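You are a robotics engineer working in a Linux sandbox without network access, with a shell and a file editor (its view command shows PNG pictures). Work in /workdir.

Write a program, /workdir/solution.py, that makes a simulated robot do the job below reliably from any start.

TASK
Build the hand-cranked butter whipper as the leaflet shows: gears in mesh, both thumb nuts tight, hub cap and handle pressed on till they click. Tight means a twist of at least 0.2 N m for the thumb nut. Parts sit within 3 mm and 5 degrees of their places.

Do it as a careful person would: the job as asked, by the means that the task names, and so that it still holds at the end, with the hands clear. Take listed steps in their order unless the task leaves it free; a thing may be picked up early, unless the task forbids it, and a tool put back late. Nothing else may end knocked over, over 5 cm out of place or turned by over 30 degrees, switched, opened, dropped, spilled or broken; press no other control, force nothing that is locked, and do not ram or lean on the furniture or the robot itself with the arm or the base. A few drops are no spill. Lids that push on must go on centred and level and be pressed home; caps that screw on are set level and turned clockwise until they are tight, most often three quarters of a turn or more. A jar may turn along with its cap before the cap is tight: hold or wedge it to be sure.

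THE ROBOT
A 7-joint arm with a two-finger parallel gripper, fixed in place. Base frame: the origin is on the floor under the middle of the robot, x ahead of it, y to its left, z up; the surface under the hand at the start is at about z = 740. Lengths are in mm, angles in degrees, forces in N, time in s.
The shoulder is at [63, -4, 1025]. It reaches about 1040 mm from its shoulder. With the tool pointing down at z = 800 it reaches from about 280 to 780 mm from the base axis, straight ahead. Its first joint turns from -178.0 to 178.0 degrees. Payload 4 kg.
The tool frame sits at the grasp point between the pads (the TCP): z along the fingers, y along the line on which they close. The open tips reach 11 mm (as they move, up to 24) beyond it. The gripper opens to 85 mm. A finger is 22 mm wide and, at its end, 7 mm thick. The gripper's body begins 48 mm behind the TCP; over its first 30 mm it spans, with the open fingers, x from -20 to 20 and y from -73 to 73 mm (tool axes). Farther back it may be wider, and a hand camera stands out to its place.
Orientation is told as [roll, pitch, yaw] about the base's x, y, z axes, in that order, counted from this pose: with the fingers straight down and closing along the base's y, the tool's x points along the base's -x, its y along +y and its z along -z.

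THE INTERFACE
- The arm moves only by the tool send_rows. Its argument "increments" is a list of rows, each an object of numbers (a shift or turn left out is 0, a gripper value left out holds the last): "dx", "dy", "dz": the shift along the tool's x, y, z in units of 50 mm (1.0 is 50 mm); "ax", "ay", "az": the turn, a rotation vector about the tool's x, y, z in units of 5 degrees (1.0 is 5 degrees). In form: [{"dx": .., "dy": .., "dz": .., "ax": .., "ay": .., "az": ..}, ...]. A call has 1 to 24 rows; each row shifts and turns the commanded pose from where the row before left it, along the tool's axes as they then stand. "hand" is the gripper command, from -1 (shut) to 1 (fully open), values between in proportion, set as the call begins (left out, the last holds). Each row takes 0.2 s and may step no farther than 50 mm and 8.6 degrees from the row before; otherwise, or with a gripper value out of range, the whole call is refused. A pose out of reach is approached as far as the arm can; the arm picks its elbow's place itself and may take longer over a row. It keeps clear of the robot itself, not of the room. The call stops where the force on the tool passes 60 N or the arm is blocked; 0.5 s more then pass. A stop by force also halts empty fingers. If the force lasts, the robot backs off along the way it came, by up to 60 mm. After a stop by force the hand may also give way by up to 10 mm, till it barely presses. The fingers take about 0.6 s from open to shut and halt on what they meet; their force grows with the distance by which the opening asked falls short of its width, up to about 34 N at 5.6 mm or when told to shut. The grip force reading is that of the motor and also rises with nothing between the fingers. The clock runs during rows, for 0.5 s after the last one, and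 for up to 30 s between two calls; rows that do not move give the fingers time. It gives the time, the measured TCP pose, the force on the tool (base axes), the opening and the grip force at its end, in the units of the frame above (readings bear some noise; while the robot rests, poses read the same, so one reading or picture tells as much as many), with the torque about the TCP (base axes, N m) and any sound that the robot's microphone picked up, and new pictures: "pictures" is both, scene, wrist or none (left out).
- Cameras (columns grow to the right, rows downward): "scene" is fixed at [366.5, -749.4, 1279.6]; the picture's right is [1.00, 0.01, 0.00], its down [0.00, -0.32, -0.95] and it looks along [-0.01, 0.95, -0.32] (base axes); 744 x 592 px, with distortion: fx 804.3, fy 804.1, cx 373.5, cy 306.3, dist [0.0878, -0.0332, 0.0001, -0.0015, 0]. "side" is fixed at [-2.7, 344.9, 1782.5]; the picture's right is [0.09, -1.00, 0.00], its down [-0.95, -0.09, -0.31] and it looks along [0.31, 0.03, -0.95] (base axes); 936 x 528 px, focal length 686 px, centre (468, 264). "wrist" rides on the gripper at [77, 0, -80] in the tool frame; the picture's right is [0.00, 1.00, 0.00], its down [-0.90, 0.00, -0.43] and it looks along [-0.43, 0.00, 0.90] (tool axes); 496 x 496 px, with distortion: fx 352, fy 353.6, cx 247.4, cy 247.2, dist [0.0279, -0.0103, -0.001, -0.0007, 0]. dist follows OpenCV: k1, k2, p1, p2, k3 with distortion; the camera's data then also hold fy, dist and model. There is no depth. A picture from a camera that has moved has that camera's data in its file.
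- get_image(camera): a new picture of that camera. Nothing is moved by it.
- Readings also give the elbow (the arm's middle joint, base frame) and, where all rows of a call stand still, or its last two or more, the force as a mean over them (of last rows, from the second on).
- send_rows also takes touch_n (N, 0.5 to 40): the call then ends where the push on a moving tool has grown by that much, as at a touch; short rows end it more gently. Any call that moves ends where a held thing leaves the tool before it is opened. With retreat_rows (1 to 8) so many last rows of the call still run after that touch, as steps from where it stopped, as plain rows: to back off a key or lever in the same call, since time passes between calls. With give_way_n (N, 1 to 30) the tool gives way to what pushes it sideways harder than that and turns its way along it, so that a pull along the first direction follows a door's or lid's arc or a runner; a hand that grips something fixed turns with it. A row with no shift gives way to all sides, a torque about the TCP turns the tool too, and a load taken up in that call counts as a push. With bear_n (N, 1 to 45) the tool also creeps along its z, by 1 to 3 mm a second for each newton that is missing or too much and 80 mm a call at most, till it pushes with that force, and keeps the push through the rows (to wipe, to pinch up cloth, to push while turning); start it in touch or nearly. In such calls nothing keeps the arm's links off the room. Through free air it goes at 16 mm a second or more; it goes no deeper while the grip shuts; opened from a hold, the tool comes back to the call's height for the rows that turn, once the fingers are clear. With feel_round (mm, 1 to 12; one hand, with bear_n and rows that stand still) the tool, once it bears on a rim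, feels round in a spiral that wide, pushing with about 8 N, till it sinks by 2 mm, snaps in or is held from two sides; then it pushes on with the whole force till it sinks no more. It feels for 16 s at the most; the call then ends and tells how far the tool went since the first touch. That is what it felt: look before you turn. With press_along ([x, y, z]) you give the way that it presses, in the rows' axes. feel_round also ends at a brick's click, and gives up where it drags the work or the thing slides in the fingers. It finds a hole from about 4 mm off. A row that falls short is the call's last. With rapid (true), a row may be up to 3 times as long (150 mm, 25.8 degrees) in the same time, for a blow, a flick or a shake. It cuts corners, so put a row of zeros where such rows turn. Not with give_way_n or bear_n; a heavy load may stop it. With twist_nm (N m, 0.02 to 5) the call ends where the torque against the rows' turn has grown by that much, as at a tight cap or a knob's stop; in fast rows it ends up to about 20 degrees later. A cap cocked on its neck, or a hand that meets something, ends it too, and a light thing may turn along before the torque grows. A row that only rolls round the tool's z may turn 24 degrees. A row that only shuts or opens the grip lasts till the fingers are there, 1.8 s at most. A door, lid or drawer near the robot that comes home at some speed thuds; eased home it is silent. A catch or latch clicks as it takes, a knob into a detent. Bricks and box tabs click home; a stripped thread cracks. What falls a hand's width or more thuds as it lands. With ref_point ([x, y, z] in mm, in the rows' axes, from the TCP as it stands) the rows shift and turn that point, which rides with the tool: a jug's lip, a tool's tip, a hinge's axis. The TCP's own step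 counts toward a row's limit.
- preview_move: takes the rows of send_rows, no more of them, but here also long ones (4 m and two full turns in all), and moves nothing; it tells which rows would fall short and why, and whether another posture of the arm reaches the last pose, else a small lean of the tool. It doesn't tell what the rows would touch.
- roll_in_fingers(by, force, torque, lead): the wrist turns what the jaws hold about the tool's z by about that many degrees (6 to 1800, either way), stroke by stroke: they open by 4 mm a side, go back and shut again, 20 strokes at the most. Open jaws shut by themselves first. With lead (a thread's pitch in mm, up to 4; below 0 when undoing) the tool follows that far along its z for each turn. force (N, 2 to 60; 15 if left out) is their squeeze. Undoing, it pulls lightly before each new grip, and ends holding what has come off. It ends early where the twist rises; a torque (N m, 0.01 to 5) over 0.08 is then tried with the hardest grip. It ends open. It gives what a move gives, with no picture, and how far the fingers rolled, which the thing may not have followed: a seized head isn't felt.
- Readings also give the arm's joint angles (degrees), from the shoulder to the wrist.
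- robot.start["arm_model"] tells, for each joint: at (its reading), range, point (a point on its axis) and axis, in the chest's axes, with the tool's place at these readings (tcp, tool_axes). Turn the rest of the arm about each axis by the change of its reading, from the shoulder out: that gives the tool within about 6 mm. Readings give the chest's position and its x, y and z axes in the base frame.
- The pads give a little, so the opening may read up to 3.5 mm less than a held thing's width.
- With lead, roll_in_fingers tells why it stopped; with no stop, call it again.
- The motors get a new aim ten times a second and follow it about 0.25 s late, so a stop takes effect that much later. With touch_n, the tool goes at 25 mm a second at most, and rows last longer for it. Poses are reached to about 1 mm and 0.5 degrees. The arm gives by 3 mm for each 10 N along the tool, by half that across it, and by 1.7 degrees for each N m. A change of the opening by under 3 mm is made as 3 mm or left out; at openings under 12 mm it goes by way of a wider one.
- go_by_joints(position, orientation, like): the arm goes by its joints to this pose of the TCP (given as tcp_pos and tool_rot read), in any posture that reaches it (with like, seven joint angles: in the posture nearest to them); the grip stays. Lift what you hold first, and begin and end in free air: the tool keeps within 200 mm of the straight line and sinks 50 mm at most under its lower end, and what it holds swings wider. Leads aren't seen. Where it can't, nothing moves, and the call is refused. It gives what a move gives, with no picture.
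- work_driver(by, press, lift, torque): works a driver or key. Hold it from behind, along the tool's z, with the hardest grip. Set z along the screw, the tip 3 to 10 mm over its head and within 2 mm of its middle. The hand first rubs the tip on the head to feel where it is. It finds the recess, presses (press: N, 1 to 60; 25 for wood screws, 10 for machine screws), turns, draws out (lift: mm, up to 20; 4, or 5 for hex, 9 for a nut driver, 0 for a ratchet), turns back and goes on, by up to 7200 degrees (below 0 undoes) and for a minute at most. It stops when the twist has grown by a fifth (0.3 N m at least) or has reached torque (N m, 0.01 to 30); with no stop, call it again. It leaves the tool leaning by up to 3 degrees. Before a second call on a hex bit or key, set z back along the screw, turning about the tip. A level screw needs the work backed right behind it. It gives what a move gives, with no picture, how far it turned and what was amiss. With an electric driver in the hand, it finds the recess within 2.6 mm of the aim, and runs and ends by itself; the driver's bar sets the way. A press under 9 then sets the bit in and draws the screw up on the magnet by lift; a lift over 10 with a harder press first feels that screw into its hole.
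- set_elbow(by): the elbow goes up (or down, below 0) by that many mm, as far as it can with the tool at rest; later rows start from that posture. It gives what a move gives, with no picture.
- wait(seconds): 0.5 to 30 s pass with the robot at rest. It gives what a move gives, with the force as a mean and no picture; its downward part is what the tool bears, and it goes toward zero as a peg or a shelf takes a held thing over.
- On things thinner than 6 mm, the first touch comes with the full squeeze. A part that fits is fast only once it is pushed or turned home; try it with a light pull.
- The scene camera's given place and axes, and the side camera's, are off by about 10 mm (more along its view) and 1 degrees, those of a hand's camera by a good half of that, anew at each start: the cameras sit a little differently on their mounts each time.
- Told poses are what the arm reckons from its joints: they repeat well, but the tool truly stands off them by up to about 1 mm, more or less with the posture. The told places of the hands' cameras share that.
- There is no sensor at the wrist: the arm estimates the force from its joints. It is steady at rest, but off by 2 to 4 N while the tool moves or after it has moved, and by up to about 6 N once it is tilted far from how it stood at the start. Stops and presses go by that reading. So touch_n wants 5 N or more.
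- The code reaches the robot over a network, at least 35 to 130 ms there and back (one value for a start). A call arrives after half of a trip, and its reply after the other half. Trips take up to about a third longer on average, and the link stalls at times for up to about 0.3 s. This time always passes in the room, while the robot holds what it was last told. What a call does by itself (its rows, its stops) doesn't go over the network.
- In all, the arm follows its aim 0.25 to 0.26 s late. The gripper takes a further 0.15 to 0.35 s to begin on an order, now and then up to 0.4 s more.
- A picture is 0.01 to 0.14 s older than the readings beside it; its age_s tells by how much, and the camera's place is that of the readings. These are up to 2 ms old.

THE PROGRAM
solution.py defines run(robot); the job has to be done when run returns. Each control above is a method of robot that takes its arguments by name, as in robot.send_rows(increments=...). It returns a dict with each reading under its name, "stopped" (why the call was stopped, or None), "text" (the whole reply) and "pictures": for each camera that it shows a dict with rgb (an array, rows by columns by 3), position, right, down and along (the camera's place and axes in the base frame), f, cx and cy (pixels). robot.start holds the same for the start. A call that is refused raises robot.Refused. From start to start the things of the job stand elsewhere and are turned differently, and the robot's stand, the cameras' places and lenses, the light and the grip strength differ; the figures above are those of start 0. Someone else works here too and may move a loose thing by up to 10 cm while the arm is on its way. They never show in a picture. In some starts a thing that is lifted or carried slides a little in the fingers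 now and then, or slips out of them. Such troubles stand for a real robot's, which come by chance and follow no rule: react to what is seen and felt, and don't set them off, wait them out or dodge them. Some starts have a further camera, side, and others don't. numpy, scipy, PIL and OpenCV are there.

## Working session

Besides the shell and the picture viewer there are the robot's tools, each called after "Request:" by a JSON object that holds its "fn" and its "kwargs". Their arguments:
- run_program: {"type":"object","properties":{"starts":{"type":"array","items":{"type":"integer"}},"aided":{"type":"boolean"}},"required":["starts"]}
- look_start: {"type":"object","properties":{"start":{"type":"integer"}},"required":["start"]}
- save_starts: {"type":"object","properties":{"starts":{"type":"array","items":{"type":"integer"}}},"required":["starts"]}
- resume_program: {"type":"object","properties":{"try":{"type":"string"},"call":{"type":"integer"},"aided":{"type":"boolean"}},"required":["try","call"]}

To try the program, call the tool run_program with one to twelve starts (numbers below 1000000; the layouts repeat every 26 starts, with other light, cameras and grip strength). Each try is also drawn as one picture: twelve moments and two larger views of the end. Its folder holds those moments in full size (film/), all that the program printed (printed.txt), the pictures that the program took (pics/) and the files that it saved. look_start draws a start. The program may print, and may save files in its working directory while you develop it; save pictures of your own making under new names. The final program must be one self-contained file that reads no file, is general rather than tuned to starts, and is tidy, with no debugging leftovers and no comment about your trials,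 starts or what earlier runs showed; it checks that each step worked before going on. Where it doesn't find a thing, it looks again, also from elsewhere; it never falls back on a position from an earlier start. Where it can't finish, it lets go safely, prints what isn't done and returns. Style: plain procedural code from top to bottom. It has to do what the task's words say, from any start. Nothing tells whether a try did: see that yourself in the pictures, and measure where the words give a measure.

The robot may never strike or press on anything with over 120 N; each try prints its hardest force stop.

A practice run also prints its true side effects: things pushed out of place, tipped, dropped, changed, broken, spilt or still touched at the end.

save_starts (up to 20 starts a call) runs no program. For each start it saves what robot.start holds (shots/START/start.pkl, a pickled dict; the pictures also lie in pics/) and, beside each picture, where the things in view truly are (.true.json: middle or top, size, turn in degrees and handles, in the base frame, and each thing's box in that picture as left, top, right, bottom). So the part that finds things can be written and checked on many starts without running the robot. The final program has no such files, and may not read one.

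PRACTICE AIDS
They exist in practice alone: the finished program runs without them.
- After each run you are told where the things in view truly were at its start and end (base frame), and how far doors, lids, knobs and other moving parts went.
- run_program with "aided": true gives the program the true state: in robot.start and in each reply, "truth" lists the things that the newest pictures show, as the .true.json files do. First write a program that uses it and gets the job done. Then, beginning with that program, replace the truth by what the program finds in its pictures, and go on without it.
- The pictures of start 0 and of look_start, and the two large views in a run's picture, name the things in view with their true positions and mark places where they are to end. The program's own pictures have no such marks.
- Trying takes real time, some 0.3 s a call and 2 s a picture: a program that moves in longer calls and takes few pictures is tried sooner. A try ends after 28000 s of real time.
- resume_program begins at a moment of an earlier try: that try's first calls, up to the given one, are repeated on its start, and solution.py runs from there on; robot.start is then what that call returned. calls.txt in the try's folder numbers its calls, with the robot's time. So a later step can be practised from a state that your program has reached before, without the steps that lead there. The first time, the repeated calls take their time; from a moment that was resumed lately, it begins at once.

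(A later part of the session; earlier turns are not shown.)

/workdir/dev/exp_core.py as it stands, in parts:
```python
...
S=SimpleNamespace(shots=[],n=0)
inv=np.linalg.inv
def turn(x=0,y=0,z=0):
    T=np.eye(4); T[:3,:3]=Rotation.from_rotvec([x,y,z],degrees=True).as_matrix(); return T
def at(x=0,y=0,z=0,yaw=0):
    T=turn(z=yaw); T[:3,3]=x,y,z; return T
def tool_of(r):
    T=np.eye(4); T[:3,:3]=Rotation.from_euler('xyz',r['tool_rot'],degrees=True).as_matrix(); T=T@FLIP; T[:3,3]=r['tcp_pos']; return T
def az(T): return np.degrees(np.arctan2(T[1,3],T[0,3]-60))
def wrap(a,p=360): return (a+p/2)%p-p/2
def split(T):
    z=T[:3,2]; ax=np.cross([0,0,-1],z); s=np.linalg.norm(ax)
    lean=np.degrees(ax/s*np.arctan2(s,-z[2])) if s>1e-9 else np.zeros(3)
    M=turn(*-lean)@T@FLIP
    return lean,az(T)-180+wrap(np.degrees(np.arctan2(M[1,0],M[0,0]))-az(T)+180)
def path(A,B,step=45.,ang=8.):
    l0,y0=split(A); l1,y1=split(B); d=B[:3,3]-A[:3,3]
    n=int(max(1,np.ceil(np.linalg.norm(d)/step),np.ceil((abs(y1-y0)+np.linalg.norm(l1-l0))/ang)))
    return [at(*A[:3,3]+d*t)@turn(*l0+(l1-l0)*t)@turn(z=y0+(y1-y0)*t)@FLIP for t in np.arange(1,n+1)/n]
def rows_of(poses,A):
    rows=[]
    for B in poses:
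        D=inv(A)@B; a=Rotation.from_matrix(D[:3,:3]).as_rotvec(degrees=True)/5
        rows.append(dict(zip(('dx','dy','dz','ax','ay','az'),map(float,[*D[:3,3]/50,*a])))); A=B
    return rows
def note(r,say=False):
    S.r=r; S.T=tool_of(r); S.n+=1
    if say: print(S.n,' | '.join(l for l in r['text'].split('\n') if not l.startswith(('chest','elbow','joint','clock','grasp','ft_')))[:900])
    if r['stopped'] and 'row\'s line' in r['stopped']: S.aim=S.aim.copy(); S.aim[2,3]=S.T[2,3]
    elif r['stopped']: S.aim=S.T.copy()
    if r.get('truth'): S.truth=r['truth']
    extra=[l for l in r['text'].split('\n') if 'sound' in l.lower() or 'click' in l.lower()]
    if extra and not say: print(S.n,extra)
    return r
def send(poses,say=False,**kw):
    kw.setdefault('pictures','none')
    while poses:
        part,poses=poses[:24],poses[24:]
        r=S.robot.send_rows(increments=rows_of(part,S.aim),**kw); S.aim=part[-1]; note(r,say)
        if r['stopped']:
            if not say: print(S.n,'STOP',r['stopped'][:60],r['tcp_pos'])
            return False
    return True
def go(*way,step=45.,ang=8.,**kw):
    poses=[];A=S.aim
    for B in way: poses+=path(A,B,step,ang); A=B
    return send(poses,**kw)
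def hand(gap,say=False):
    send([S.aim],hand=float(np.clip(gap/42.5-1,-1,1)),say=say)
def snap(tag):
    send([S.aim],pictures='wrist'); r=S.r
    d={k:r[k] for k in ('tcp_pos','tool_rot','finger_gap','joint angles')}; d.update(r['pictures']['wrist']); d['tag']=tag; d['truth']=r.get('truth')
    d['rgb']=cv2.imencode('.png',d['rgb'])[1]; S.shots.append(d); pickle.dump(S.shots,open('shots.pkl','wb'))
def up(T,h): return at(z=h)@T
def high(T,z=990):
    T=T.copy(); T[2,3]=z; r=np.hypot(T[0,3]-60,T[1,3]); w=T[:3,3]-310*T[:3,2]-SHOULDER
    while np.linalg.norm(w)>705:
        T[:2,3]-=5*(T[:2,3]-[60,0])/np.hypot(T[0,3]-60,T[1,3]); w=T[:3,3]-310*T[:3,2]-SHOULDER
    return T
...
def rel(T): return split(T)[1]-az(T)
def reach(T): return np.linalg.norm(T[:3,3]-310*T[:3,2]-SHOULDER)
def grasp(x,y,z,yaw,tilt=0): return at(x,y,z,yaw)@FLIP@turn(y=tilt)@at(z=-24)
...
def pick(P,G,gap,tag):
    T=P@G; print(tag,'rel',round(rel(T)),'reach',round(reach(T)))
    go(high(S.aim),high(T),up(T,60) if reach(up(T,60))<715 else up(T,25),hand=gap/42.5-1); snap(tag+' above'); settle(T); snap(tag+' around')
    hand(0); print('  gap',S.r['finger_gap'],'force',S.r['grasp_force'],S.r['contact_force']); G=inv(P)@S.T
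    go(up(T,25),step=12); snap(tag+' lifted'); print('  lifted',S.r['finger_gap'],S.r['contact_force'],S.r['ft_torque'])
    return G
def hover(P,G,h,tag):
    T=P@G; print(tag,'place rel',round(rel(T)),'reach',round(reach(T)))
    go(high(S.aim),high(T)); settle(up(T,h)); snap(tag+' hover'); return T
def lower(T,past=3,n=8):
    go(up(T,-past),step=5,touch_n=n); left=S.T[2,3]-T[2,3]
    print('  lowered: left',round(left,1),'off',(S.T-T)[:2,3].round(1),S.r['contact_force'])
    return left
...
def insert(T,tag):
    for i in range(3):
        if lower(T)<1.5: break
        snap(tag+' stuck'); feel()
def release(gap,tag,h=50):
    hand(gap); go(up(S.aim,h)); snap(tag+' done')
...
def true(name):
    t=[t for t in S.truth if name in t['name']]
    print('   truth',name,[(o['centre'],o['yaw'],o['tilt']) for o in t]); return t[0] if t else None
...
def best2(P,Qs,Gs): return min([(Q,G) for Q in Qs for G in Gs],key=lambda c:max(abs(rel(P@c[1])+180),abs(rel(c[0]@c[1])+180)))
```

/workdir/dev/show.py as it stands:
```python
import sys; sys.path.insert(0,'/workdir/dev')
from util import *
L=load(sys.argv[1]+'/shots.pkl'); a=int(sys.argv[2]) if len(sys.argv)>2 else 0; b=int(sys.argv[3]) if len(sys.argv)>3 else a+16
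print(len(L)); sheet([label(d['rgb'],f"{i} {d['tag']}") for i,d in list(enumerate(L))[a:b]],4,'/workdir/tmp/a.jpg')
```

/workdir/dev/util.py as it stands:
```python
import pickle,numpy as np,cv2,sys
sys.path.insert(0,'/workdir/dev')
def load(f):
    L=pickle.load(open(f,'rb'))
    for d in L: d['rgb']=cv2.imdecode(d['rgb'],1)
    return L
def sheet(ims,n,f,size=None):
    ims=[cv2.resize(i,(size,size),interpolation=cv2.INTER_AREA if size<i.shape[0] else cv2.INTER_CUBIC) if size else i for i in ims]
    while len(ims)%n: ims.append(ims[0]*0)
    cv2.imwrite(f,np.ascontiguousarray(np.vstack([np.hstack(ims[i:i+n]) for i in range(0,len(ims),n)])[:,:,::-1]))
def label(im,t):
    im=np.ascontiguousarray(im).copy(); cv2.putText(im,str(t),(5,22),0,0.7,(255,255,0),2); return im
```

Request:
{"fn": "resume_program", "kwargs": {"try": "011_start0", "call": 37, "aided": true}}

```text
start 0: the program ran to its end; ended at 165 s after 62 calls; force stops 0; side effects: none; picture: runs/012_start0/film.png
truly, at the start (base frame, mm): whipper base middle [305.0, 546.0, 807.0], turned -129.0 degrees; whipper bowl middle [53.0, 608.0, 775.0], turned 44.0 degrees; geared lid middle [148.0, 766.0, 772.0], turned 36.0 degrees; bridge bar middle [603.0, 305.0, 755.0], turned 43.0 degrees; wire beater middle [233.0, 653.0, 780.0], turned 28.0 degrees; brass pinion middle [408.0, 498.0, 745.0], turned -136.0 degrees; blue double gear middle [287.0, 360.0, 751.0], turned 127.0 degrees; red crank gear middle [383.0, 277.0, 767.0], turned -106.0 degrees; crank arm middle [273.0, 722.0, 753.0], turned -48.0 degrees; black spacer sleeve middle [472.0, 201.0, 753.0], turned 69.0 degrees; black spacer sleeve middle [475.0, 267.0, 753.0], turned 85.0 degrees; thumb nut middle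 [424.0, 217.0, 746.0], turned 47.0 degrees; thumb nut middle [479.0, 398.0, 746.0], turned 141.0 degrees; black hub cap middle [517.0, 360.0, 746.0], turned 102.0 degrees; wooden crank handle middle [504.0, 481.0, 753.0], turned 101.0 degrees; bar rest middle [603.0, 305.0, 746.0], turned -47.0 degrees
truly, at the end (base frame, mm): whipper base middle [305.0, 546.0, 807.0], turned -129.0 degrees; whipper bowl middle [305.0, 545.0, 789.0], turned -14.0 degrees; geared lid middle [304.0, 547.0, 844.0], turned 51.0 degrees; bridge bar middle [603.0, 305.0, 755.0], turned 43.0 degrees; wire beater middle [300.0, 546.0, 800.0], turned -10.0 degrees; brass pinion middle [304.0, 546.0, 835.0], turned -130.0 degrees; blue double gear middle [280.0, 573.0, 842.0], turned 136.0 degrees; red crank gear middle [319.0, 565.0, 870.0], turned -69.0 degrees; crank arm middle [273.0, 722.0, 753.0], turned -48.0 degrees; black spacer sleeve middle [472.0, 201.0, 753.0], turned 69.0 degrees; black spacer sleeve middle [475.0, 267.0, 753.0], turned 85.0 degrees; thumb nut middle [424.0, 217.0, 746.0], turned 47.0 degrees; thumb nut middle [479.0, 398.0, 746.0], turned 141.0 degrees; black hub cap middle [517.0, 360.0, 746.0], turned 102.0 degrees; wooden crank handle middle [504.0, 481.0, 753.0], turned 101.0 degrees; whipper leaflet middle [529.0, 703.0, 873.0], turned -45.0 degrees
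lid rel -179 reach 687
  gap 7.7 force 33.3 [0.0, -0.9, 2.0]
  lifted 7.7 [0.8, -0.8, 0.5] [0.08, 0.08, -0.11]
lid yaw 51.00000000000001
lid place rel -147 reach 555
  lowered: left 0.5 off [-0.1  0.4] [1.4, -1.7, 7.2]
   truth geared lid [([304.0, 547.0, 844.0], 51.0, 0)]
   truth beater [([300.0, 546.0, 800.0], -10.0, 1)]
N 51
pinion rel -176 reach 610
  gap 26.9 force 33.0 [4.2, 0.4, 2.6]
  lifted 26.9 [-0.7, -0.7, -0.4] [0.18, -0.22, -0.04]
pinion place rel -181 reach 614
64 STOP stopped in row 4: the force on the tool changed by as much a [304.6, 546.9, 856.6]
  lowered: left 0.6 off [0.2 1.1] [-1.3, -1.2, 2.0]
   truth pinion [([304.0, 546.0, 835.0], -130.0, 0)]
N 67
blue rel -186 reach 430
  gap 26.9 force 33.8 [0.0, -0.1, 0.2]
  lifted 26.9 [1.0, -0.6, -0.1] [0.1, 0.06, -0.17]
blue place rel -187 reach 633
  lowered: left -0.1 off [-0.5  0.6] [-1.0, -2.0, 6.6]
   truth blue [([280.0, 573.0, 842.0], 136.0, 1)]
N 83
red rel -207 reach 431
  gap 18.0 force 33.8 [-0.2, -1.6, 1.5]
  lifted 18.0 [-0.1, -0.2, -0.2] [0.16, 0.01, -0.08]
red place rel -194 reach 645
  lowered: left 0.4 off [-0.6 -0.5] [2.1, -1.0, 5.4]
   truth red [([304.0, 547.0, 844.0], 51.0, 0), ([319.0, 565.0, 870.0], -69.0, 0)]
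N 99
```

```bash
cd /workdir && python3 dev/show.py runs/012_start0 0 20; tail -2 runs/012_start0/calls.txt
cat > dev/exp1.py <<'EOF'
def run(robot):
    S.robot=robot; S.aim=tool_of(robot.start); note(robot.start); S.n=99
    L=at(305,546,740+84,51)
    for (x,y),s in (((475,267),1),((472,201),-1)):
        P=at(x,y,740,45)
        G=grasp(0,0,13,180)
        G=pick(P,G,32,'sleeve')
        Q=min([L@at(68*s,0,6,k) for k in (0,180)],key=lambda Q:abs(rel(Q@G)+180))
        T=hover(Q,G,50,'sleeve'); insert(T,'sleeve'); release(26,'sleeve',40); true('sleeve'); print('N',S.n)
    P=at(603,305,752,43)
    Q,G=best2(P,[L@at(z=32)],[grasp(0,0,-1,k) for k in (0,180)])
    G=pick(P,G,44,'bar')
    T=hover(Q,G,46,'bar'); insert(T,'bar'); release(38,'bar',50); true('bridge'); print('N',S.n)
    P=at(479,398,740,45)
    G=grasp(0,0,3,180)
    G=pick(P,G,42,'nut')
    Q=min([L@at(-68,0,38,k) for k in (0,180)],key=lambda Q:abs(rel(Q@G)+180))
    T=hover(Q,G,18,'nut'); lower(T); snap('nut on'); true('nut'); print('N',S.n)
    note(robot.roll_in_fingers(by=720,force=15,torque=0.3,lead=1.25),True); S.aim=S.T.copy(); snap('rolled'); true('nut'); print('N',S.n)
EOF
cat dev/exp_core.py dev/exp1.py > solution.py
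```

```text
20
98 163.8 s send_rows
99 164.6 s send_rows
```

View /workdir/tmp/a.jpg

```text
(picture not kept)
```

Request:
{"fn": "resume_program", "kwargs": {"try": "012_start0", "call": 99, "aided": true}}

```text
start 0: the program ran to its end; ended at 302 s after 64 calls; force stops 0; side effects: none; picture: runs/013_start0/film.png
truly, at the start (base frame, mm): whipper base middle [305.0, 546.0, 807.0], turned -129.0 degrees; whipper bowl middle [53.0, 608.0, 775.0], turned 44.0 degrees; geared lid middle [148.0, 766.0, 772.0], turned 36.0 degrees; bridge bar middle [603.0, 305.0, 755.0], turned 43.0 degrees; wire beater middle [233.0, 653.0, 780.0], turned 28.0 degrees; brass pinion middle [408.0, 498.0, 745.0], turned -136.0 degrees; blue double gear middle [287.0, 360.0, 751.0], turned 127.0 degrees; red crank gear middle [383.0, 277.0, 767.0], turned -106.0 degrees; crank arm middle [273.0, 722.0, 753.0], turned -48.0 degrees; black spacer sleeve middle [472.0, 201.0, 753.0], turned 69.0 degrees; black spacer sleeve middle [475.0, 267.0, 753.0], turned 85.0 degrees; thumb nut middle [424.0, 217.0, 746.0], turned 47.0 degrees; thumb nut middle [479.0, 398.0, 746.0], turned 141.0 degrees; black hub cap middle [517.0, 360.0, 746.0], turned 102.0 degrees; wooden crank handle middle [504.0, 481.0, 753.0], turned 101.0 degrees; bar rest middle [603.0, 305.0, 746.0], turned -47.0 degrees
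truly, at the end (base frame, mm): whipper base middle [305.0, 546.0, 807.0], turned -129.0 degrees; whipper bowl middle [305.0, 545.0, 789.0], turned -14.0 degrees; geared lid middle [304.0, 547.0, 844.0], turned 51.0 degrees; bridge bar middle [305.0, 547.0, 859.0], turned 51.0 degrees; wire beater middle [300.0, 546.0, 800.0], turned -10.0 degrees; brass pinion middle [304.0, 546.0, 835.0], turned -130.0 degrees; blue double gear middle [280.0, 573.0, 842.0], turned 136.0 degrees; red crank gear middle [319.0, 565.0, 870.0], turned -69.0 degrees; crank arm middle [273.0, 722.0, 753.0], turned -48.0 degrees; black spacer sleeve middle [262.0, 494.0, 843.0], turned 74.0 degrees; black spacer sleeve middle [348.0, 599.0, 843.0], turned 91.0 degrees; thumb nut middle [424.0, 217.0, 746.0], turned 47.0 degrees; thumb nut middle [262.0, 494.0, 873.0], turned 149.0 degrees; black hub cap middle [517.0, 360.0, 746.0], turned 102.0 degrees; wooden crank handle middle [504.0, 481.0, 753.0], turned 101.0 degrees; lid rest middle [148.0, 766.0, 746.0], turned -54.0 degrees
sleeve rel -168 reach 497
  gap 16.8 force 33.4 [-0.8, 0.2, 1.4]
  lifted 16.8 [0.5, -0.2, -0.1] [0.2, -0.02, -0.06]
sleeve place rel -193 reach 683
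  lowered: left 0.5 off [0.8 0.5] [-1.3, -2.4, 6.2]
   truth sleeve [([472.0, 201.0, 753.0], 69.0, 0), ([348.0, 599.0, 843.0], 91.0, 0)]
N 115
sleeve rel -161 reach 463
  gap 16.8 force 34.2 [0.4, -0.3, 0.4]
  lifted 16.8 [0.6, -0.1, 0.7] [0.02, 0.1, -0.06]
sleeve place rel -196 reach 556
128 STOP stopped in row 11: the force on the tool changed by as much  [263.2, 494.7, 867.3]
  lowered: left 0.4 off [-0.2  0.9] [-1.6, 0.7, 2.4]
   truth sleeve [([262.0, 494.0, 843.0], 74.0, 0), ([348.0, 599.0, 843.0], 91.0, 0)]
N 131
bar rel -166 reach 626
  gap 28.1 force 33.7 [-0.7, -0.9, 0.0]
  lifted 28.1 [-1.0, 0.5, 0.2] [-0.08, -0.25, -0.06]
bar place rel -195 reach 621
  lowered: left 0.1 off [0.8 1. ] [-1.6, -1.3, 6.1]
   truth bridge [([305.0, 547.0, 859.0], 51.0, 0)]
N 147
nut rel -179 reach 580
  gap 26.9 force 34.4 [-0.5, -0.2, 0.9]
  lifted 26.9 [-1.8, -0.3, -0.9] [0.12, -0.37, -0.1]
nut place rel -197 reach 560
160 STOP stopped in row 5: the force on the tool changed by as much a [261.7, 493.4, 896.5]
  lowered: left 7.6 off [ 0.6 -0.2] [-0.3, -1.4, 1.4]
   truth nut [([424.0, 217.0, 746.0], 47.0, 0), ([262.0, 494.0, 876.0], 148.0, 0)]
N 161
162 tcp_pos: [262.1, 493.9, 895.2] | tool_rot: [0.1, -0.7, 50.9] | contact_force: [-1.5, 0.3, 1.0] | mean force: [-1.49, 0.26, 1.06] | finger_gap: 40.8 | fingers rolled: 720.0 | strokes: 5
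   truth nut [([424.0, 217.0, 746.0], 47.0, 0), ([262.0, 494.0, 873.0], 149.0, 0)]
N 163
```

```bash
cd /workdir && cat > dev/exp1.py <<'EOF'
def run(robot):
    S.robot=robot; S.aim=tool_of(robot.start); note(robot.start); S.n=163
    L=at(305,546,740+84,51)
    note(robot.roll_in_fingers(by=1800,force=15,torque=0.3,lead=1.25),True); S.aim=S.T.copy(); snap('rolled'); true('nut'); true('base')
    note(robot.roll_in_fingers(by=360,force=15,torque=0.3,lead=1.25),True); S.aim=S.T.copy(); snap('rolled'); true('nut'); true('base'); print('N',S.n)
    go(up(S.aim,40))
    P=at(424,217,740,45)
    G=grasp(0,0,3,180)
    G=pick(P,G,42,'nut')
    Q=min([L@at(68,0,38,k) for k in (0,180)],key=lambda Q:abs(rel(Q@G)+180))
    T=hover(Q,G,18,'nut'); lower(T); snap('nut on'); true('nut'); print('N',S.n)
    for i in range(2):
        note(robot.roll_in_fingers(by=1800,force=15,torque=0.3,lead=1.5),True); S.aim=S.T.copy(); snap('rolled'); true('nut'); true('base'); print('N',S.n)
    go(up(S.aim,40)); snap('nuts done'); print('N',S.n)
EOF
cat dev/exp_core.py dev/exp1.py > solution.py
```

```text
(no output)
```

Request:
{"fn": "resume_program", "kwargs": {"try": "013_start0", "call": 163, "aided": true}}

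```text
start 0: the program ran to its end; ended at 433 s after 29 calls; force stops 0; side effects: none; picture: runs/014_start0/film.png
truly, at the start (base frame, mm): whipper base middle [305.0, 546.0, 807.0], turned -129.0 degrees; whipper bowl middle [53.0, 608.0, 775.0], turned 44.0 degrees; geared lid middle [148.0, 766.0, 772.0], turned 36.0 degrees; bridge bar middle [603.0, 305.0, 755.0], turned 43.0 degrees; wire beater middle [233.0, 653.0, 780.0], turned 28.0 degrees; brass pinion middle [408.0, 498.0, 745.0], turned -136.0 degrees; blue double gear middle [287.0, 360.0, 751.0], turned 127.0 degrees; red crank gear middle [383.0, 277.0, 767.0], turned -106.0 degrees; crank arm middle [273.0, 722.0, 753.0], turned -48.0 degrees; black spacer sleeve middle [472.0, 201.0, 753.0], turned 69.0 degrees; black spacer sleeve middle [475.0, 267.0, 753.0], turned 85.0 degrees; thumb nut middle [424.0, 217.0, 746.0], turned 47.0 degrees; thumb nut middle [479.0, 398.0, 746.0], turned 141.0 degrees; black hub cap middle [517.0, 360.0, 746.0], turned 102.0 degrees; wooden crank handle middle [504.0, 481.0, 753.0], turned 101.0 degrees; bar rest middle [603.0, 305.0, 746.0], turned -47.0 degrees
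truly, at the end (base frame, mm): whipper base middle [305.0, 546.0, 807.0], turned -129.0 degrees; whipper bowl middle [305.0, 545.0, 789.0], turned -14.0 degrees; geared lid middle [304.0, 547.0, 844.0], turned 51.0 degrees; bridge bar middle [305.0, 547.0, 859.0], turned 51.0 degrees; brass pinion middle [304.0, 546.0, 835.0], turned -130.0 degrees; blue double gear middle [280.0, 573.0, 842.0], turned 136.0 degrees; red crank gear middle [319.0, 565.0, 870.0], turned -69.0 degrees; crank arm middle [273.0, 722.0, 753.0], turned -48.0 degrees; black spacer sleeve middle [262.0, 494.0, 843.0], turned 74.0 degrees; black spacer sleeve middle [348.0, 598.0, 843.0], turned 91.0 degrees; thumb nut middle [424.0, 217.0, 746.0], turned 47.0 degrees; thumb nut middle [262.0, 494.0, 870.0], turned 156.0 degrees; black hub cap middle [517.0, 360.0, 746.0], turned 102.0 degrees; wooden crank handle middle [504.0, 481.0, 753.0], turned 101.0 degrees
164 tcp_pos: [262.0, 494.0, 892.9] | tool_rot: [-0.3, -0.8, 50.7] | contact_force: [-0.1, -0.8, 1.3] | mean force: [-0.08, -0.71, 1.27] | finger_gap: 40.3 | fingers rolled: 720.0 | strokes: 5
   truth nut [([424.0, 217.0, 746.0], 47.0, 0), ([262.0, 494.0, 871.0], 155.0, 0)]
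   truth base [([305.0, 546.0, 807.0], -129.0, 0)]
166 tcp_pos: [261.5, 493.6, 891.6] | tool_rot: [-0.4, -1.1, 50.6] | contact_force: [-0.2, -0.1, 0.5] | mean force: [-0.19, -0.02, 0.51] | finger_gap: 39.1 | fingers rolled: 360.0 | strokes: 3
   truth nut [([424.0, 217.0, 746.0], 47.0, 0), ([262.0, 494.0, 870.0], 156.0, 0)]
   truth base [([305.0, 546.0, 807.0], -129.0, 0)]
N 167
nut rel -166 reach 427
  gap 0.0 force 24.7 [-1.6, -0.4, 2.1]
  lifted 0.0 [0.1, -0.9, 0.9] [0.21, 0.05, 0.05]
nut place rel -204 reach 668
  lowered: left 166.5 off [-87.8 -99.8] [-0.2, -0.5, 0.7]
   truth nut [([424.0, 217.0, 746.0], 47.0, 0), ([262.0, 494.0, 870.0], 156.0, 0)]
N 186
187 tcp_pos: [408.4, 279.7, 1206.4] | tool_rot: [0.9, -1.4, 11.7] | contact_force: [-0.2, -0.5, 0.8] | mean force: [-0.2, -0.49, 0.72] | finger_gap: 0.0 | fingers rolled: 0.0 | strokes: 0 | stopped: the jaws are shut, and hold nothing
   truth nut [([424.0, 217.0, 746.0], 47.0, 0), ([262.0, 494.0, 870.0], 156.0, 0)]
   truth base [([305.0, 546.0, 807.0], -129.0, 0)]
N 188
189 tcp_pos: [408.4, 279.7, 1206.4] | tool_rot: [0.9, -1.4, 11.7] | contact_force: [-0.2, -0.5, 0.7] | mean force: [-0.22, -0.48, 0.71] | finger_gap: 0.0 | fingers rolled: 0.0 | strokes: 0 | stopped: the jaws are shut, and hold nothing
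   truth nut [([424.0, 217.0, 746.0], 47.0, 0), ([262.0, 494.0, 870.0], 156.0, 0)]
   truth base [([305.0, 546.0, 807.0], -129.0, 0)]
N 190
N 192
```

```bash
cd /workdir && python3 dev/show.py runs/014_start0 0 12; python3 -c "
import pickle
for r in ('013','014'):
  for d in pickle.load(open(f'runs/{r}_start0/shots.pkl','rb'))[-11:]: print(d['tag'],d['tcp_pos'],d['tool_rot'],d['joint angles'])
"; tail -32 runs/014_start0/calls.txt | tr '\n' ';'
```

```text
10
bar above [603.1, 306.2, 833.9] [-0.2, -0.1, -136.8] [34.5, 53.7, 11.9, 61.4, -10.7, 66.0, 20.2]
bar around [603.0, 305.2, 775.1] [-0.2, -0.1, -136.9] [34.1, 57.9, 11.0, 64.1, -11.0, 59.1, 20.7]
bar lifted [603.4, 305.9, 798.6] [-0.2, -0.1, -136.9] [34.1, 56.1, 11.1, 63.1, -10.6, 61.9, 20.3]
bar hover [304.5, 546.1, 925.2] [-0.4, 0.0, -128.8] [70.0, 44.8, 9.7, 61.9, -7.5, 73.8, -9.8]
bar done [305.6, 547.5, 926.1] [-0.4, 0.0, -128.8] [69.7, 45.0, 9.1, 61.3, -7.0, 74.2, -10.1]
nut above [480.2, 399.2, 826.1] [-0.1, 0.1, -135.0] [48.4, 48.3, 9.7, 74.5, -8.7, 57.8, 7.7]
nut around [477.9, 398.7, 767.0] [-0.1, 0.1, -135.0] [48.1, 53.0, 8.7, 77.1, -9.1, 50.5, 8.0]
nut lifted [480.0, 398.9, 791.3] [-0.1, 0.1, -135.0] [48.8, 51.1, 10.3, 76.1, -10.1, 53.6, 8.7]
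nut hover [261.6, 493.5, 906.5] [-0.1, 0.0, -129.2] [71.8, 37.0, 7.2, 80.5, -4.9, 62.8, -12.9]
nut on [261.7, 493.4, 896.5] [-0.1, 0.0, -129.2] [72.4, 37.7, 8.3, 81.3, -5.9, 61.4, -12.2]
rolled [262.1, 493.9, 895.2] [0.1, -0.7, 50.9] [90.3, 41.5, 40.1, 83.0, -28.1, 65.0, -174.7]
rolled [262.0, 494.0, 892.9] [-0.3, -0.8, 50.7] [90.8, 41.8, 40.4, 83.2, -28.1, 64.6, -175.2]
rolled [261.5, 493.6, 891.6] [-0.4, -1.1, 50.6] [91.0, 41.7, 40.3, 83.7, -28.0, 63.9, -175.4]
nut above [296.5, 433.6, 989.5] [0.4, -0.8, 11.3] [98.7, 71.0, 117.4, 83.2, -72.7, 117.3, -175.2]
nut around [299.3, 450.8, 917.8] [0.6, -0.8, 11.3] [97.9, 81.1, 118.2, 87.1, -82.2, 117.5, -175.4]
nut lifted [280.1, 196.9, 1100.2] [0.5, -0.9, 11.3] [102.5, 48.5, 131.3, 100.9, -38.1, 110.7, -143.9]
nut hover [278.6, 195.6, 1164.0] [0.5, -0.9, 11.3] [102.2, 43.4, 133.1, 89.5, -35.9, 117.9, -147.6]
nut on [408.3, 279.7, 1206.4] [0.9, -1.4, 11.7] [76.9, 34.9, 92.6, 55.4, -42.0, 117.8, -175.4]
rolled [408.4, 279.7, 1206.4] [0.9, -1.4, 11.7] [76.9, 34.9, 92.6, 55.4, -42.0, 117.8, -175.4]
rolled [408.4, 279.7, 1206.4] [0.9, -1.4, 11.7] [76.9, 34.9, 92.6, 55.4, -42.0, 117.8, -175.4]
nuts done [407.9, 278.7, 1208.7] [0.8, -1.9, 11.7] [77.4, 34.6, 92.9, 55.5, -41.7, 117.6, -175.4]
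161 251.9 s send_rows;162 301.3 s roll_in_fingers;163 302.1 s send_rows;164 361.6 s roll_in_fingers;165 362.4 s send_rows;166 395.3 s roll_in_fingers;167 396.1 s send_rows;168 396.9 s send_rows;169 399.2 s send_rows;170 400.1 s send_rows;171 400.9 s send_rows;172 401.9 s send_rows;173 403.0 s send_rows;174 403.8 s send_rows;175 405.2 s send_rows;176 410.7 s send_rows;177 411.9 s send_rows;178 412.7 s send_rows;179 413.7 s send_rows;180 414.5 s send_rows;181 415.4 s send_rows;182 416.2 s send_rows;183 421.6 s send_rows;184 424.0 s send_rows;185 425.0 s send_rows;186 425.9 s send_rows;187 428.0 s roll_in_fingers;188 428.8 s send_rows;189 431.0 s roll_in_fingers;190 431.8 s send_rows;191 432.6 s send_rows;192 433.4 s send_rows;
```

View /workdir/tmp/a.jpg

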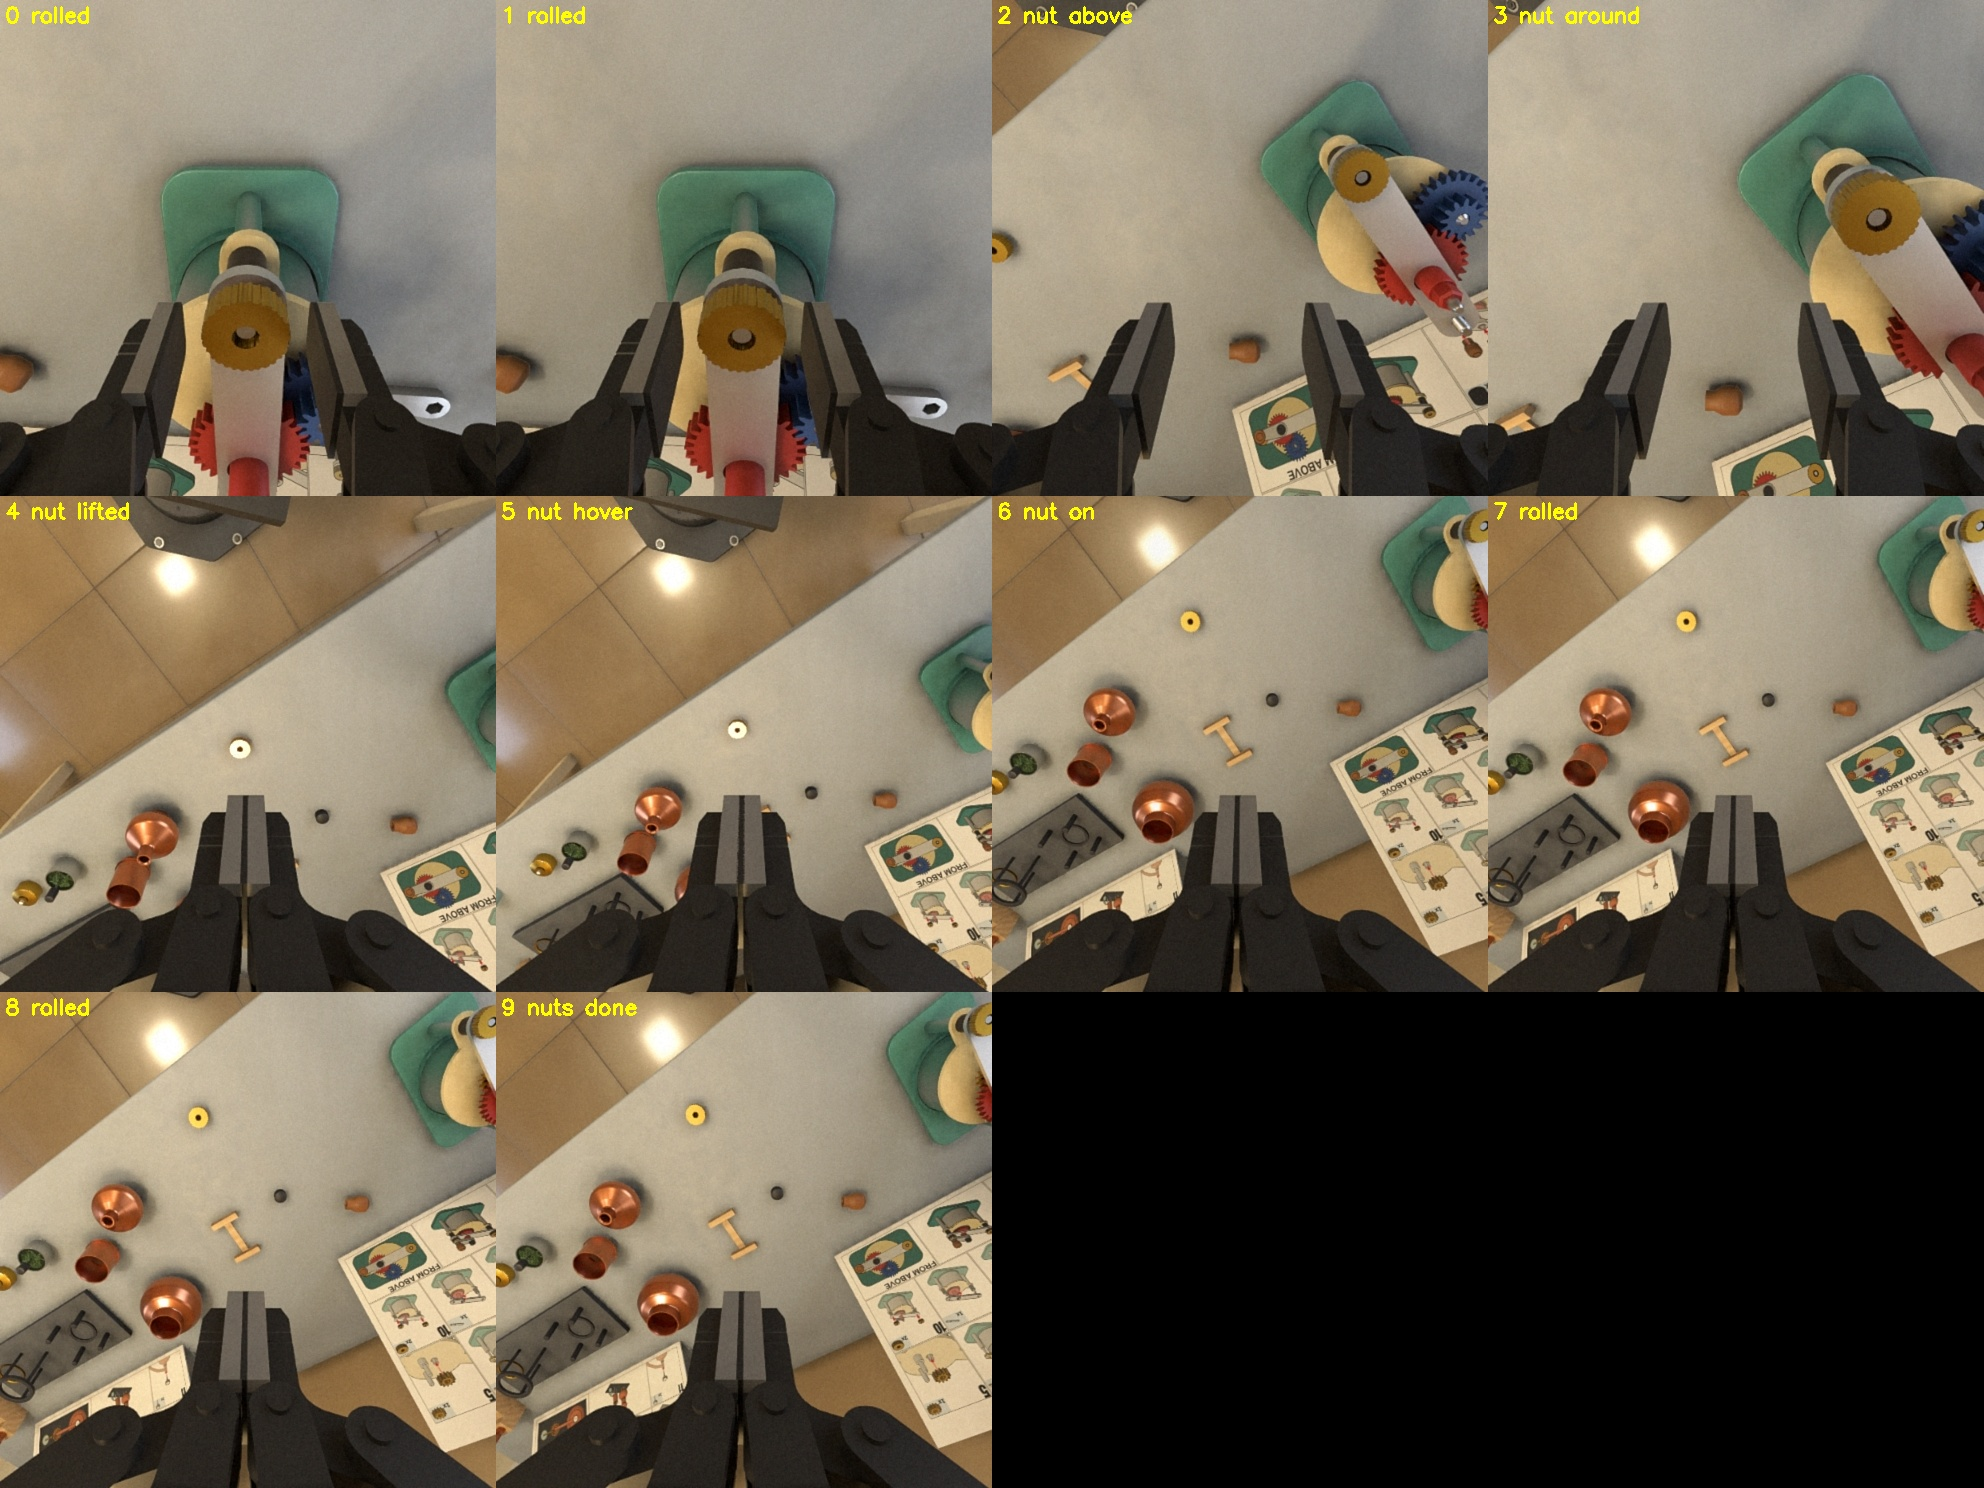

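```bash
cd /workdir && python3 - <<'EOF'
s=open('dev/exp_core.py').read()
s=s.replace("l0,y0=split(A); l1,y1=split(B); d","l0,y0=split(A); l1,y1=split(B)\n    if A is S.aim: m=az(A)-180+S.r['joint angles'][6]; y0=m+wrap(y0-m)\n    if np.allclose(A[:3,:3],B[:3,:3]): y1=y0\n    d")
s=s.replace("    return True\ndef go","        if np.linalg.norm(S.T[:3,3]-S.aim[:3,3])>12: print('SHORT',r['text']); raise SystemExit\n    return True\ndef go")
s=s.replace("'chest','elbow','joint','clock','grasp','ft_'","'chest','elbow','joints','clock','grasp','contact'")
open('dev/exp_core.py','w').write(s)
EOF
cat > dev/exp1.py <<'EOF'
def run(robot):
    S.robot=robot; S.aim=tool_of(robot.start); note(robot.start); S.n=167
    L=at(305,546,740+84,51)
    T=S.aim.copy()
    send([T@turn(z=-20*k) for k in range(1,14)]); print(S.r['joint angles'])
    note(robot.roll_in_fingers(by=720,force=15,torque=0.3,lead=1.25),True); S.aim=S.T.copy(); snap('rolled'); true('nut'); true('base'); print('N',S.n)
    hand(0); T=S.aim.copy(); print(S.r['ft_torque'],S.r['joint angles'])
    send([T@turn(z=2*k) for k in range(1,24)],twist_nm=0.4,say=True); snap('tw'); true('nut'); true('base'); print('N',S.n)
    T=S.aim.copy()
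    for i in range(4):
        T=S.aim.copy(); send([T@turn(z=2*k) for k in range(1,4)]+[T@turn(z=6)]*2); print(S.r['ft_torque'],S.r['tool_rot'])
    snap('tw'); true('nut'); true('base'); print('N',S.n)
EOF
cat dev/exp_core.py dev/exp1.py > solution.py
```

```text
(no output)
```

Request:
{"fn": "resume_program", "kwargs": {"try": "014_start0", "call": 167, "aided": true}}

```text
start 0: the program ran to its end; ended at 445 s after 11 calls; force stops 0; side effects: wh nut1 is still touched; picture: runs/015_start0/film.png
truly, at the start (base frame, mm): whipper base middle [305.0, 546.0, 807.0], turned -129.0 degrees; whipper bowl middle [53.0, 608.0, 775.0], turned 44.0 degrees; geared lid middle [148.0, 766.0, 772.0], turned 36.0 degrees; bridge bar middle [603.0, 305.0, 755.0], turned 43.0 degrees; wire beater middle [233.0, 653.0, 780.0], turned 28.0 degrees; brass pinion middle [408.0, 498.0, 745.0], turned -136.0 degrees; blue double gear middle [287.0, 360.0, 751.0], turned 127.0 degrees; red crank gear middle [383.0, 277.0, 767.0], turned -106.0 degrees; crank arm middle [273.0, 722.0, 753.0], turned -48.0 degrees; black spacer sleeve middle [472.0, 201.0, 753.0], turned 69.0 degrees; black spacer sleeve middle [475.0, 267.0, 753.0], turned 85.0 degrees; thumb nut middle [424.0, 217.0, 746.0], turned 47.0 degrees; thumb nut middle [479.0, 398.0, 746.0], turned 141.0 degrees; black hub cap middle [517.0, 360.0, 746.0], turned 102.0 degrees; wooden crank handle middle [504.0, 481.0, 753.0], turned 101.0 degrees; bar rest middle [603.0, 305.0, 746.0], turned -47.0 degrees
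truly, at the end (base frame, mm): whipper base middle [305.0, 546.0, 807.0], turned -129.0 degrees; whipper bowl middle [305.0, 545.0, 789.0], turned -14.0 degrees; geared lid middle [304.0, 546.0, 844.0], turned 50.0 degrees; bridge bar middle [305.0, 546.0, 859.0], turned 50.0 degrees; brass pinion middle [304.0, 546.0, 835.0], turned -130.0 degrees; blue double gear middle [280.0, 573.0, 842.0], turned 136.0 degrees; red crank gear middle [319.0, 564.0, 870.0], turned -69.0 degrees; crank arm middle [273.0, 722.0, 753.0], turned -48.0 degrees; black spacer sleeve middle [262.0, 494.0, 843.0], turned 74.0 degrees; black spacer sleeve middle [349.0, 598.0, 843.0], turned 91.0 degrees; thumb nut middle [424.0, 217.0, 746.0], turned 47.0 degrees; thumb nut middle [262.0, 494.0, 868.0], turned 124.0 degrees; black hub cap middle [517.0, 360.0, 746.0], turned 102.0 degrees; wooden crank handle middle [504.0, 481.0, 753.0], turned 101.0 degrees; lid rest middle [148.0, 766.0, 746.0], turned -54.0 degrees; whipper leaflet middle [529.0, 703.0, 873.0], turned -45.0 degrees
[36.4, 54.9, -66.2, 81.1, 51.5, 75.8, 25.7]
169 tcp_pos: [261.9, 493.5, 890.2] | tool_rot: [-0.8, 0.7, 139.7] | mean force: [-0.72, -0.24, 0.16] | ft_torque: [0.09, -0.19, -0.08] | finger_gap: 40.3 | joint angles: [76.4, 38.0, 14.1, 82.7, -9.0, 59.8, -101.0] | fingers rolled: 396.0 | strokes: 4 | stopped: the twist at the wrist rose to the torque asked for
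   truth nut [([424.0, 217.0, 746.0], 47.0, 0), ([262.0, 494.0, 868.0], 125.0, 0)]
   truth base [([305.0, 546.0, 807.0], -129.0, 0)]
N 170
[0.2, -0.23, -0.12] [76.4, 38.0, 14.1, 82.7, -9.0, 59.8, -101.0]
172 tcp_pos: [261.7, 493.6, 890.1] | tool_rot: [-0.9, 0.5, 136.1] | ft_torque: [0.17, -0.14, 0.02] | finger_gap: 26.4 | joint angles: [76.9, 38.0, 15.0, 82.8, -9.7, 59.8, -104.1] | stopped in row 3: the torque grew by the amount asked; the commanded pose is now the measured one
   truth nut [([424.0, 217.0, 746.0], 47.0, 0), ([262.0, 494.0, 868.0], 125.0, 0)]
   truth base [([305.0, 546.0, 807.0], -129.0, 0)]
N 173
[0.35, -0.19, 0.04] [-0.8, 0.5, 130.5]
[0.12, -0.14, -0.05] [-0.8, 0.3, 124.4]
[0.24, -0.27, -0.13] [-0.8, 0.3, 118.3]
[-0.15, -0.08, 0.0] [-0.9, 0.0, 112.0]
   truth nut [([424.0, 217.0, 746.0], 47.0, 0), ([262.0, 494.0, 868.0], 124.0, 0)]
   truth base [([305.0, 546.0, 807.0], -129.0, 0)]
N 178
```

```bash
cd /workdir && cat > dev/exp1.py <<'EOF'
def run(robot):
    S.robot=robot; S.aim=tool_of(robot.start); note(robot.start); S.n=170
    L=at(305,546,740+84,51)
    go(up(S.aim,40))
    P=at(424,217,740,45)
    G=grasp(0,0,3,180)
    G=pick(P,G,42,'nut')
    Q=L@at(68,0,38,80)
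    T=hover(Q,G,18,'nut'); lower(T); snap('nut on'); true('nut'); print('N',S.n)
    for i in range(5):
        note(robot.roll_in_fingers(by=1800,force=15,torque=0.35,lead=1.25),True); S.aim=S.T.copy()
        if S.r['stopped']: break
    snap('rolled'); true('nut'); true('base'); print('N',S.n)
    go(up(S.aim,40)); snap('nuts done'); print('N',S.n)
    P=at(273,722,740,-48)@at(-22.3,0,0); yr=-69
    Q,G=best2(P,[L@at(23.5,0,54,wrap(yr-51,60))],[grasp(0,0,2,k,t) for k,t in ((0,10),(180,-10),(0,-10),(180,10))][:0]+[min([grasp(0,0,3,k,t) for k in range(0,360,180) for t in (-15,15)],key=lambda G:reach(P@G)+abs(rel(P@G)+180)*.2)])
    print(rel(P@G),reach(P@G))
    G=pick(P,G,42,'crank')
    T=hover(Q,G,24,'crank'); insert(T,'crank'); release(36,'crank',50); true('crank arm'); print('N',S.n)
EOF
cat dev/exp_core.py dev/exp1.py > solution.py
```

```text
(no output)
```

Request:
{"fn": "resume_program", "kwargs": {"try": "015_start0", "call": 170, "aided": true}}

```text
start 0: the program ran to its end; ended at 665 s after 37 calls; force stops 0; side effects: none; picture: runs/016_start0/film.png
truly, at the start (base frame, mm): whipper base middle [305.0, 546.0, 807.0], turned -129.0 degrees; whipper bowl middle [53.0, 608.0, 775.0], turned 44.0 degrees; geared lid middle [148.0, 766.0, 772.0], turned 36.0 degrees; bridge bar middle [603.0, 305.0, 755.0], turned 43.0 degrees; wire beater middle [233.0, 653.0, 780.0], turned 28.0 degrees; brass pinion middle [408.0, 498.0, 745.0], turned -136.0 degrees; blue double gear middle [287.0, 360.0, 751.0], turned 127.0 degrees; red crank gear middle [383.0, 277.0, 767.0], turned -106.0 degrees; crank arm middle [273.0, 722.0, 753.0], turned -48.0 degrees; black spacer sleeve middle [472.0, 201.0, 753.0], turned 69.0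 degrees; black spacer sleeve middle [475.0, 267.0, 753.0], turned 85.0 degrees; thumb nut middle [424.0, 217.0, 746.0], turned 47.0 degrees; thumb nut middle [479.0, 398.0, 746.0], turned 141.0 degrees; black hub cap middle [517.0, 360.0, 746.0], turned 102.0 degrees; wooden crank handle middle [504.0, 481.0, 753.0], turned 101.0 degrees; bar rest middle [603.0, 305.0, 746.0], turned -47.0 degrees
truly, at the end (base frame, mm): whipper base middle [305.0, 547.0, 807.0], turned -129.0 degrees; whipper bowl middle [305.0, 546.0, 789.0], turned -14.0 degrees; geared lid middle [304.0, 547.0, 844.0], turned 51.0 degrees; bridge bar middle [305.0, 547.0, 859.0], turned 51.0 degrees; brass pinion middle [304.0, 546.0, 835.0], turned -130.0 degrees; blue double gear middle [280.0, 573.0, 842.0], turned 136.0 degrees; red crank gear middle [319.0, 564.0, 870.0], turned -69.0 degrees; crank arm middle [334.0, 583.0, 891.0], turned 51.0 degrees; black spacer sleeve middle [262.0, 494.0, 843.0], turned 75.0 degrees; black spacer sleeve middle [348.0, 599.0, 843.0], turned 91.0 degrees; thumb nut middle [348.0, 599.0, 868.0], turned 109.0 degrees; thumb nut middle [262.0, 494.0, 868.0], turned 126.0 degrees; black hub cap middle [517.0, 360.0, 746.0], turned 102.0 degrees; wooden crank handle middle [504.0, 481.0, 753.0], turned 101.0 degrees; whipper leaflet middle [529.0, 703.0, 873.0], turned -45.0 degrees; lid rest middle [148.0, 766.0, 746.0], turned -54.0 degrees
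nut rel -166 reach 427
  gap 27.1 force 33.5 [-0.5, -1.5, 0.7]
  lifted 27.1 [0.2, -0.1, -1.1] [0.08, 0.06, -0.14]
nut place rel -113 reach 687
184 STOP stopped in row 5: the force on the tool changed by as much a [348.1, 598.8, 896.6]
  lowered: left 7.1 off [ 0.5 -0.5] [-0.2, -0.3, 2.0]
   truth nut [([348.0, 599.0, 876.0], 133.0, 0), ([262.0, 494.0, 868.0], 125.0, 0)]
N 185
186 tcp_pos: [348.3, 599.2, 893.2] | tool_rot: [-0.5, -0.3, 80.8] | mean force: [-0.1, -1.04, -0.52] | ft_torque: [0.29, -0.01, -0.06] | finger_gap: 40.8 | joint angles: [71.2, 57.3, 21.3, 43.2, -17.7, 81.3, -155.9] | fingers rolled: 950.0 | strokes: 6
187 tcp_pos: [348.1, 598.9, 891.5] | tool_rot: [-1.1, 0.0, 80.7] | mean force: [-0.36, -0.9, 1.65] | ft_torque: [0.22, -0.16, -0.03] | finger_gap: 40.8 | joint angles: [71.6, 57.5, 21.3, 43.3, -17.1, 81.1, -156.4] | fingers rolled: 720.0 | strokes: 5
188 tcp_pos: [348.6, 598.8, 890.0] | tool_rot: [-0.4, 1.2, 151.2] | mean force: [-0.91, 0.17, 0.8] | ft_torque: [0.03, -0.22, -0.01] | finger_gap: 40.3 | joint angles: [67.4, 57.0, 8.2, 43.0, -5.8, 79.9, -90.7] | fingers rolled: 502.0 | strokes: 5 | stopped: the twist at the wrist rose to the torque asked for
   truth nut [([348.0, 599.0, 868.0], 109.0, 0), ([262.0, 494.0, 868.0], 126.0, 0)]
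   truth base [([305.0, 547.0, 807.0], -129.0, 0)]
N 189
N 191
-122.59494697640514 722.4040210093234
crank rel -123 reach 722
  gap 28.1 force 33.7 [-0.7, 0.1, 1.6]
  lifted 28.1 [-0.2, -0.6, 0.5] [0.18, -0.28, -0.12]
crank place rel -14 reach 727
  lowered: left 1.0 off [-1.   0.6] [-0.4, 1.2, 6.5]
SHORT clock: 665.2
tcp_pos: [322.0, 568.9, 936.8]
tool_rot: [0.0, 14.7, 51.3]
contact_force: [0.1, -0.8, -0.7]
ft_torque: [0.23, -0.09, -0.15]
finger_gap: 36.0
grasp_force: 0.1
joint angles: [62.8, 71.1, -18.5, 6.1, 14.1, 117.4, 165.1]
elbow: [247.0, 351.1, 1163.2]
out of reach, approached as far as the arm can: row 2 (row 2: joint 6 at its end (1 is at the shoulder); short by 13.0 mm and 0.0 degrees)
joints allow a turn about the tool's z of: [340.0, -10.0]
chest position: [-0.1, -0.0, 1025.0]
chest axes: [[1.0, 0.0, 0.0], [0.0, 1.0, 0.0], [0.0, 0.0, 1.0]]
```

```bash
cd /workdir && cat > dev/exp1.py <<'EOF'
def run(robot):
    S.robot=robot; S.aim=tool_of(robot.start); note(robot.start); S.n=207
    L=at(305,546.5,740+84,51)
    go(at(-40,-60,20)@S.aim); go(at(300,450,980,-140)@FLIP)
    P=at(517,360,740,45)
    G=pick(P,grasp(0,0,3,180),36,'cap')
    Q=L@at(23.5,0,64,0)
    T=hover(Q,G,14,'cap'); lower(T,3,6); snap('cap on'); true('cap'); print('N',S.n)
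    for i in range(6):
        go(up(S.aim,-2.5),step=1.3); print(S.T[2,3]-T[2,3],S.r['contact_force'],S.r['finger_gap'])
        if S.r['contact_force'][2]>35: break
    snap('pressed'); true('cap'); go(up(T,0.5)); release(34,'cap',40); true('cap'); print('N',S.n)
    P=at(504,481,753,101)@turn(y=90)@at(z=-17.5)
    G=inv(P)@at(504,481,753,101)@at(6.5,0,0)@grasp(0,0,0,180,-15)@at(z=8)
    G=pick(P,G,42,'handle'); print('N',S.n)
    go(high(S.aim))
    for y in range(0,360,30):
        T=L@at(71.5,0,64,y)@G; poses=path(S.aim,up(T,40),100,20)
        r=robot.preview_move(increments=rows_of(poses,S.aim)); print(y,round(rel(T)),round(reach(T)),split(T)[0].round(),r['text'][:200])
EOF
cat dev/exp_core.py dev/exp1.py > solution.py
```

```text
(no output)
```

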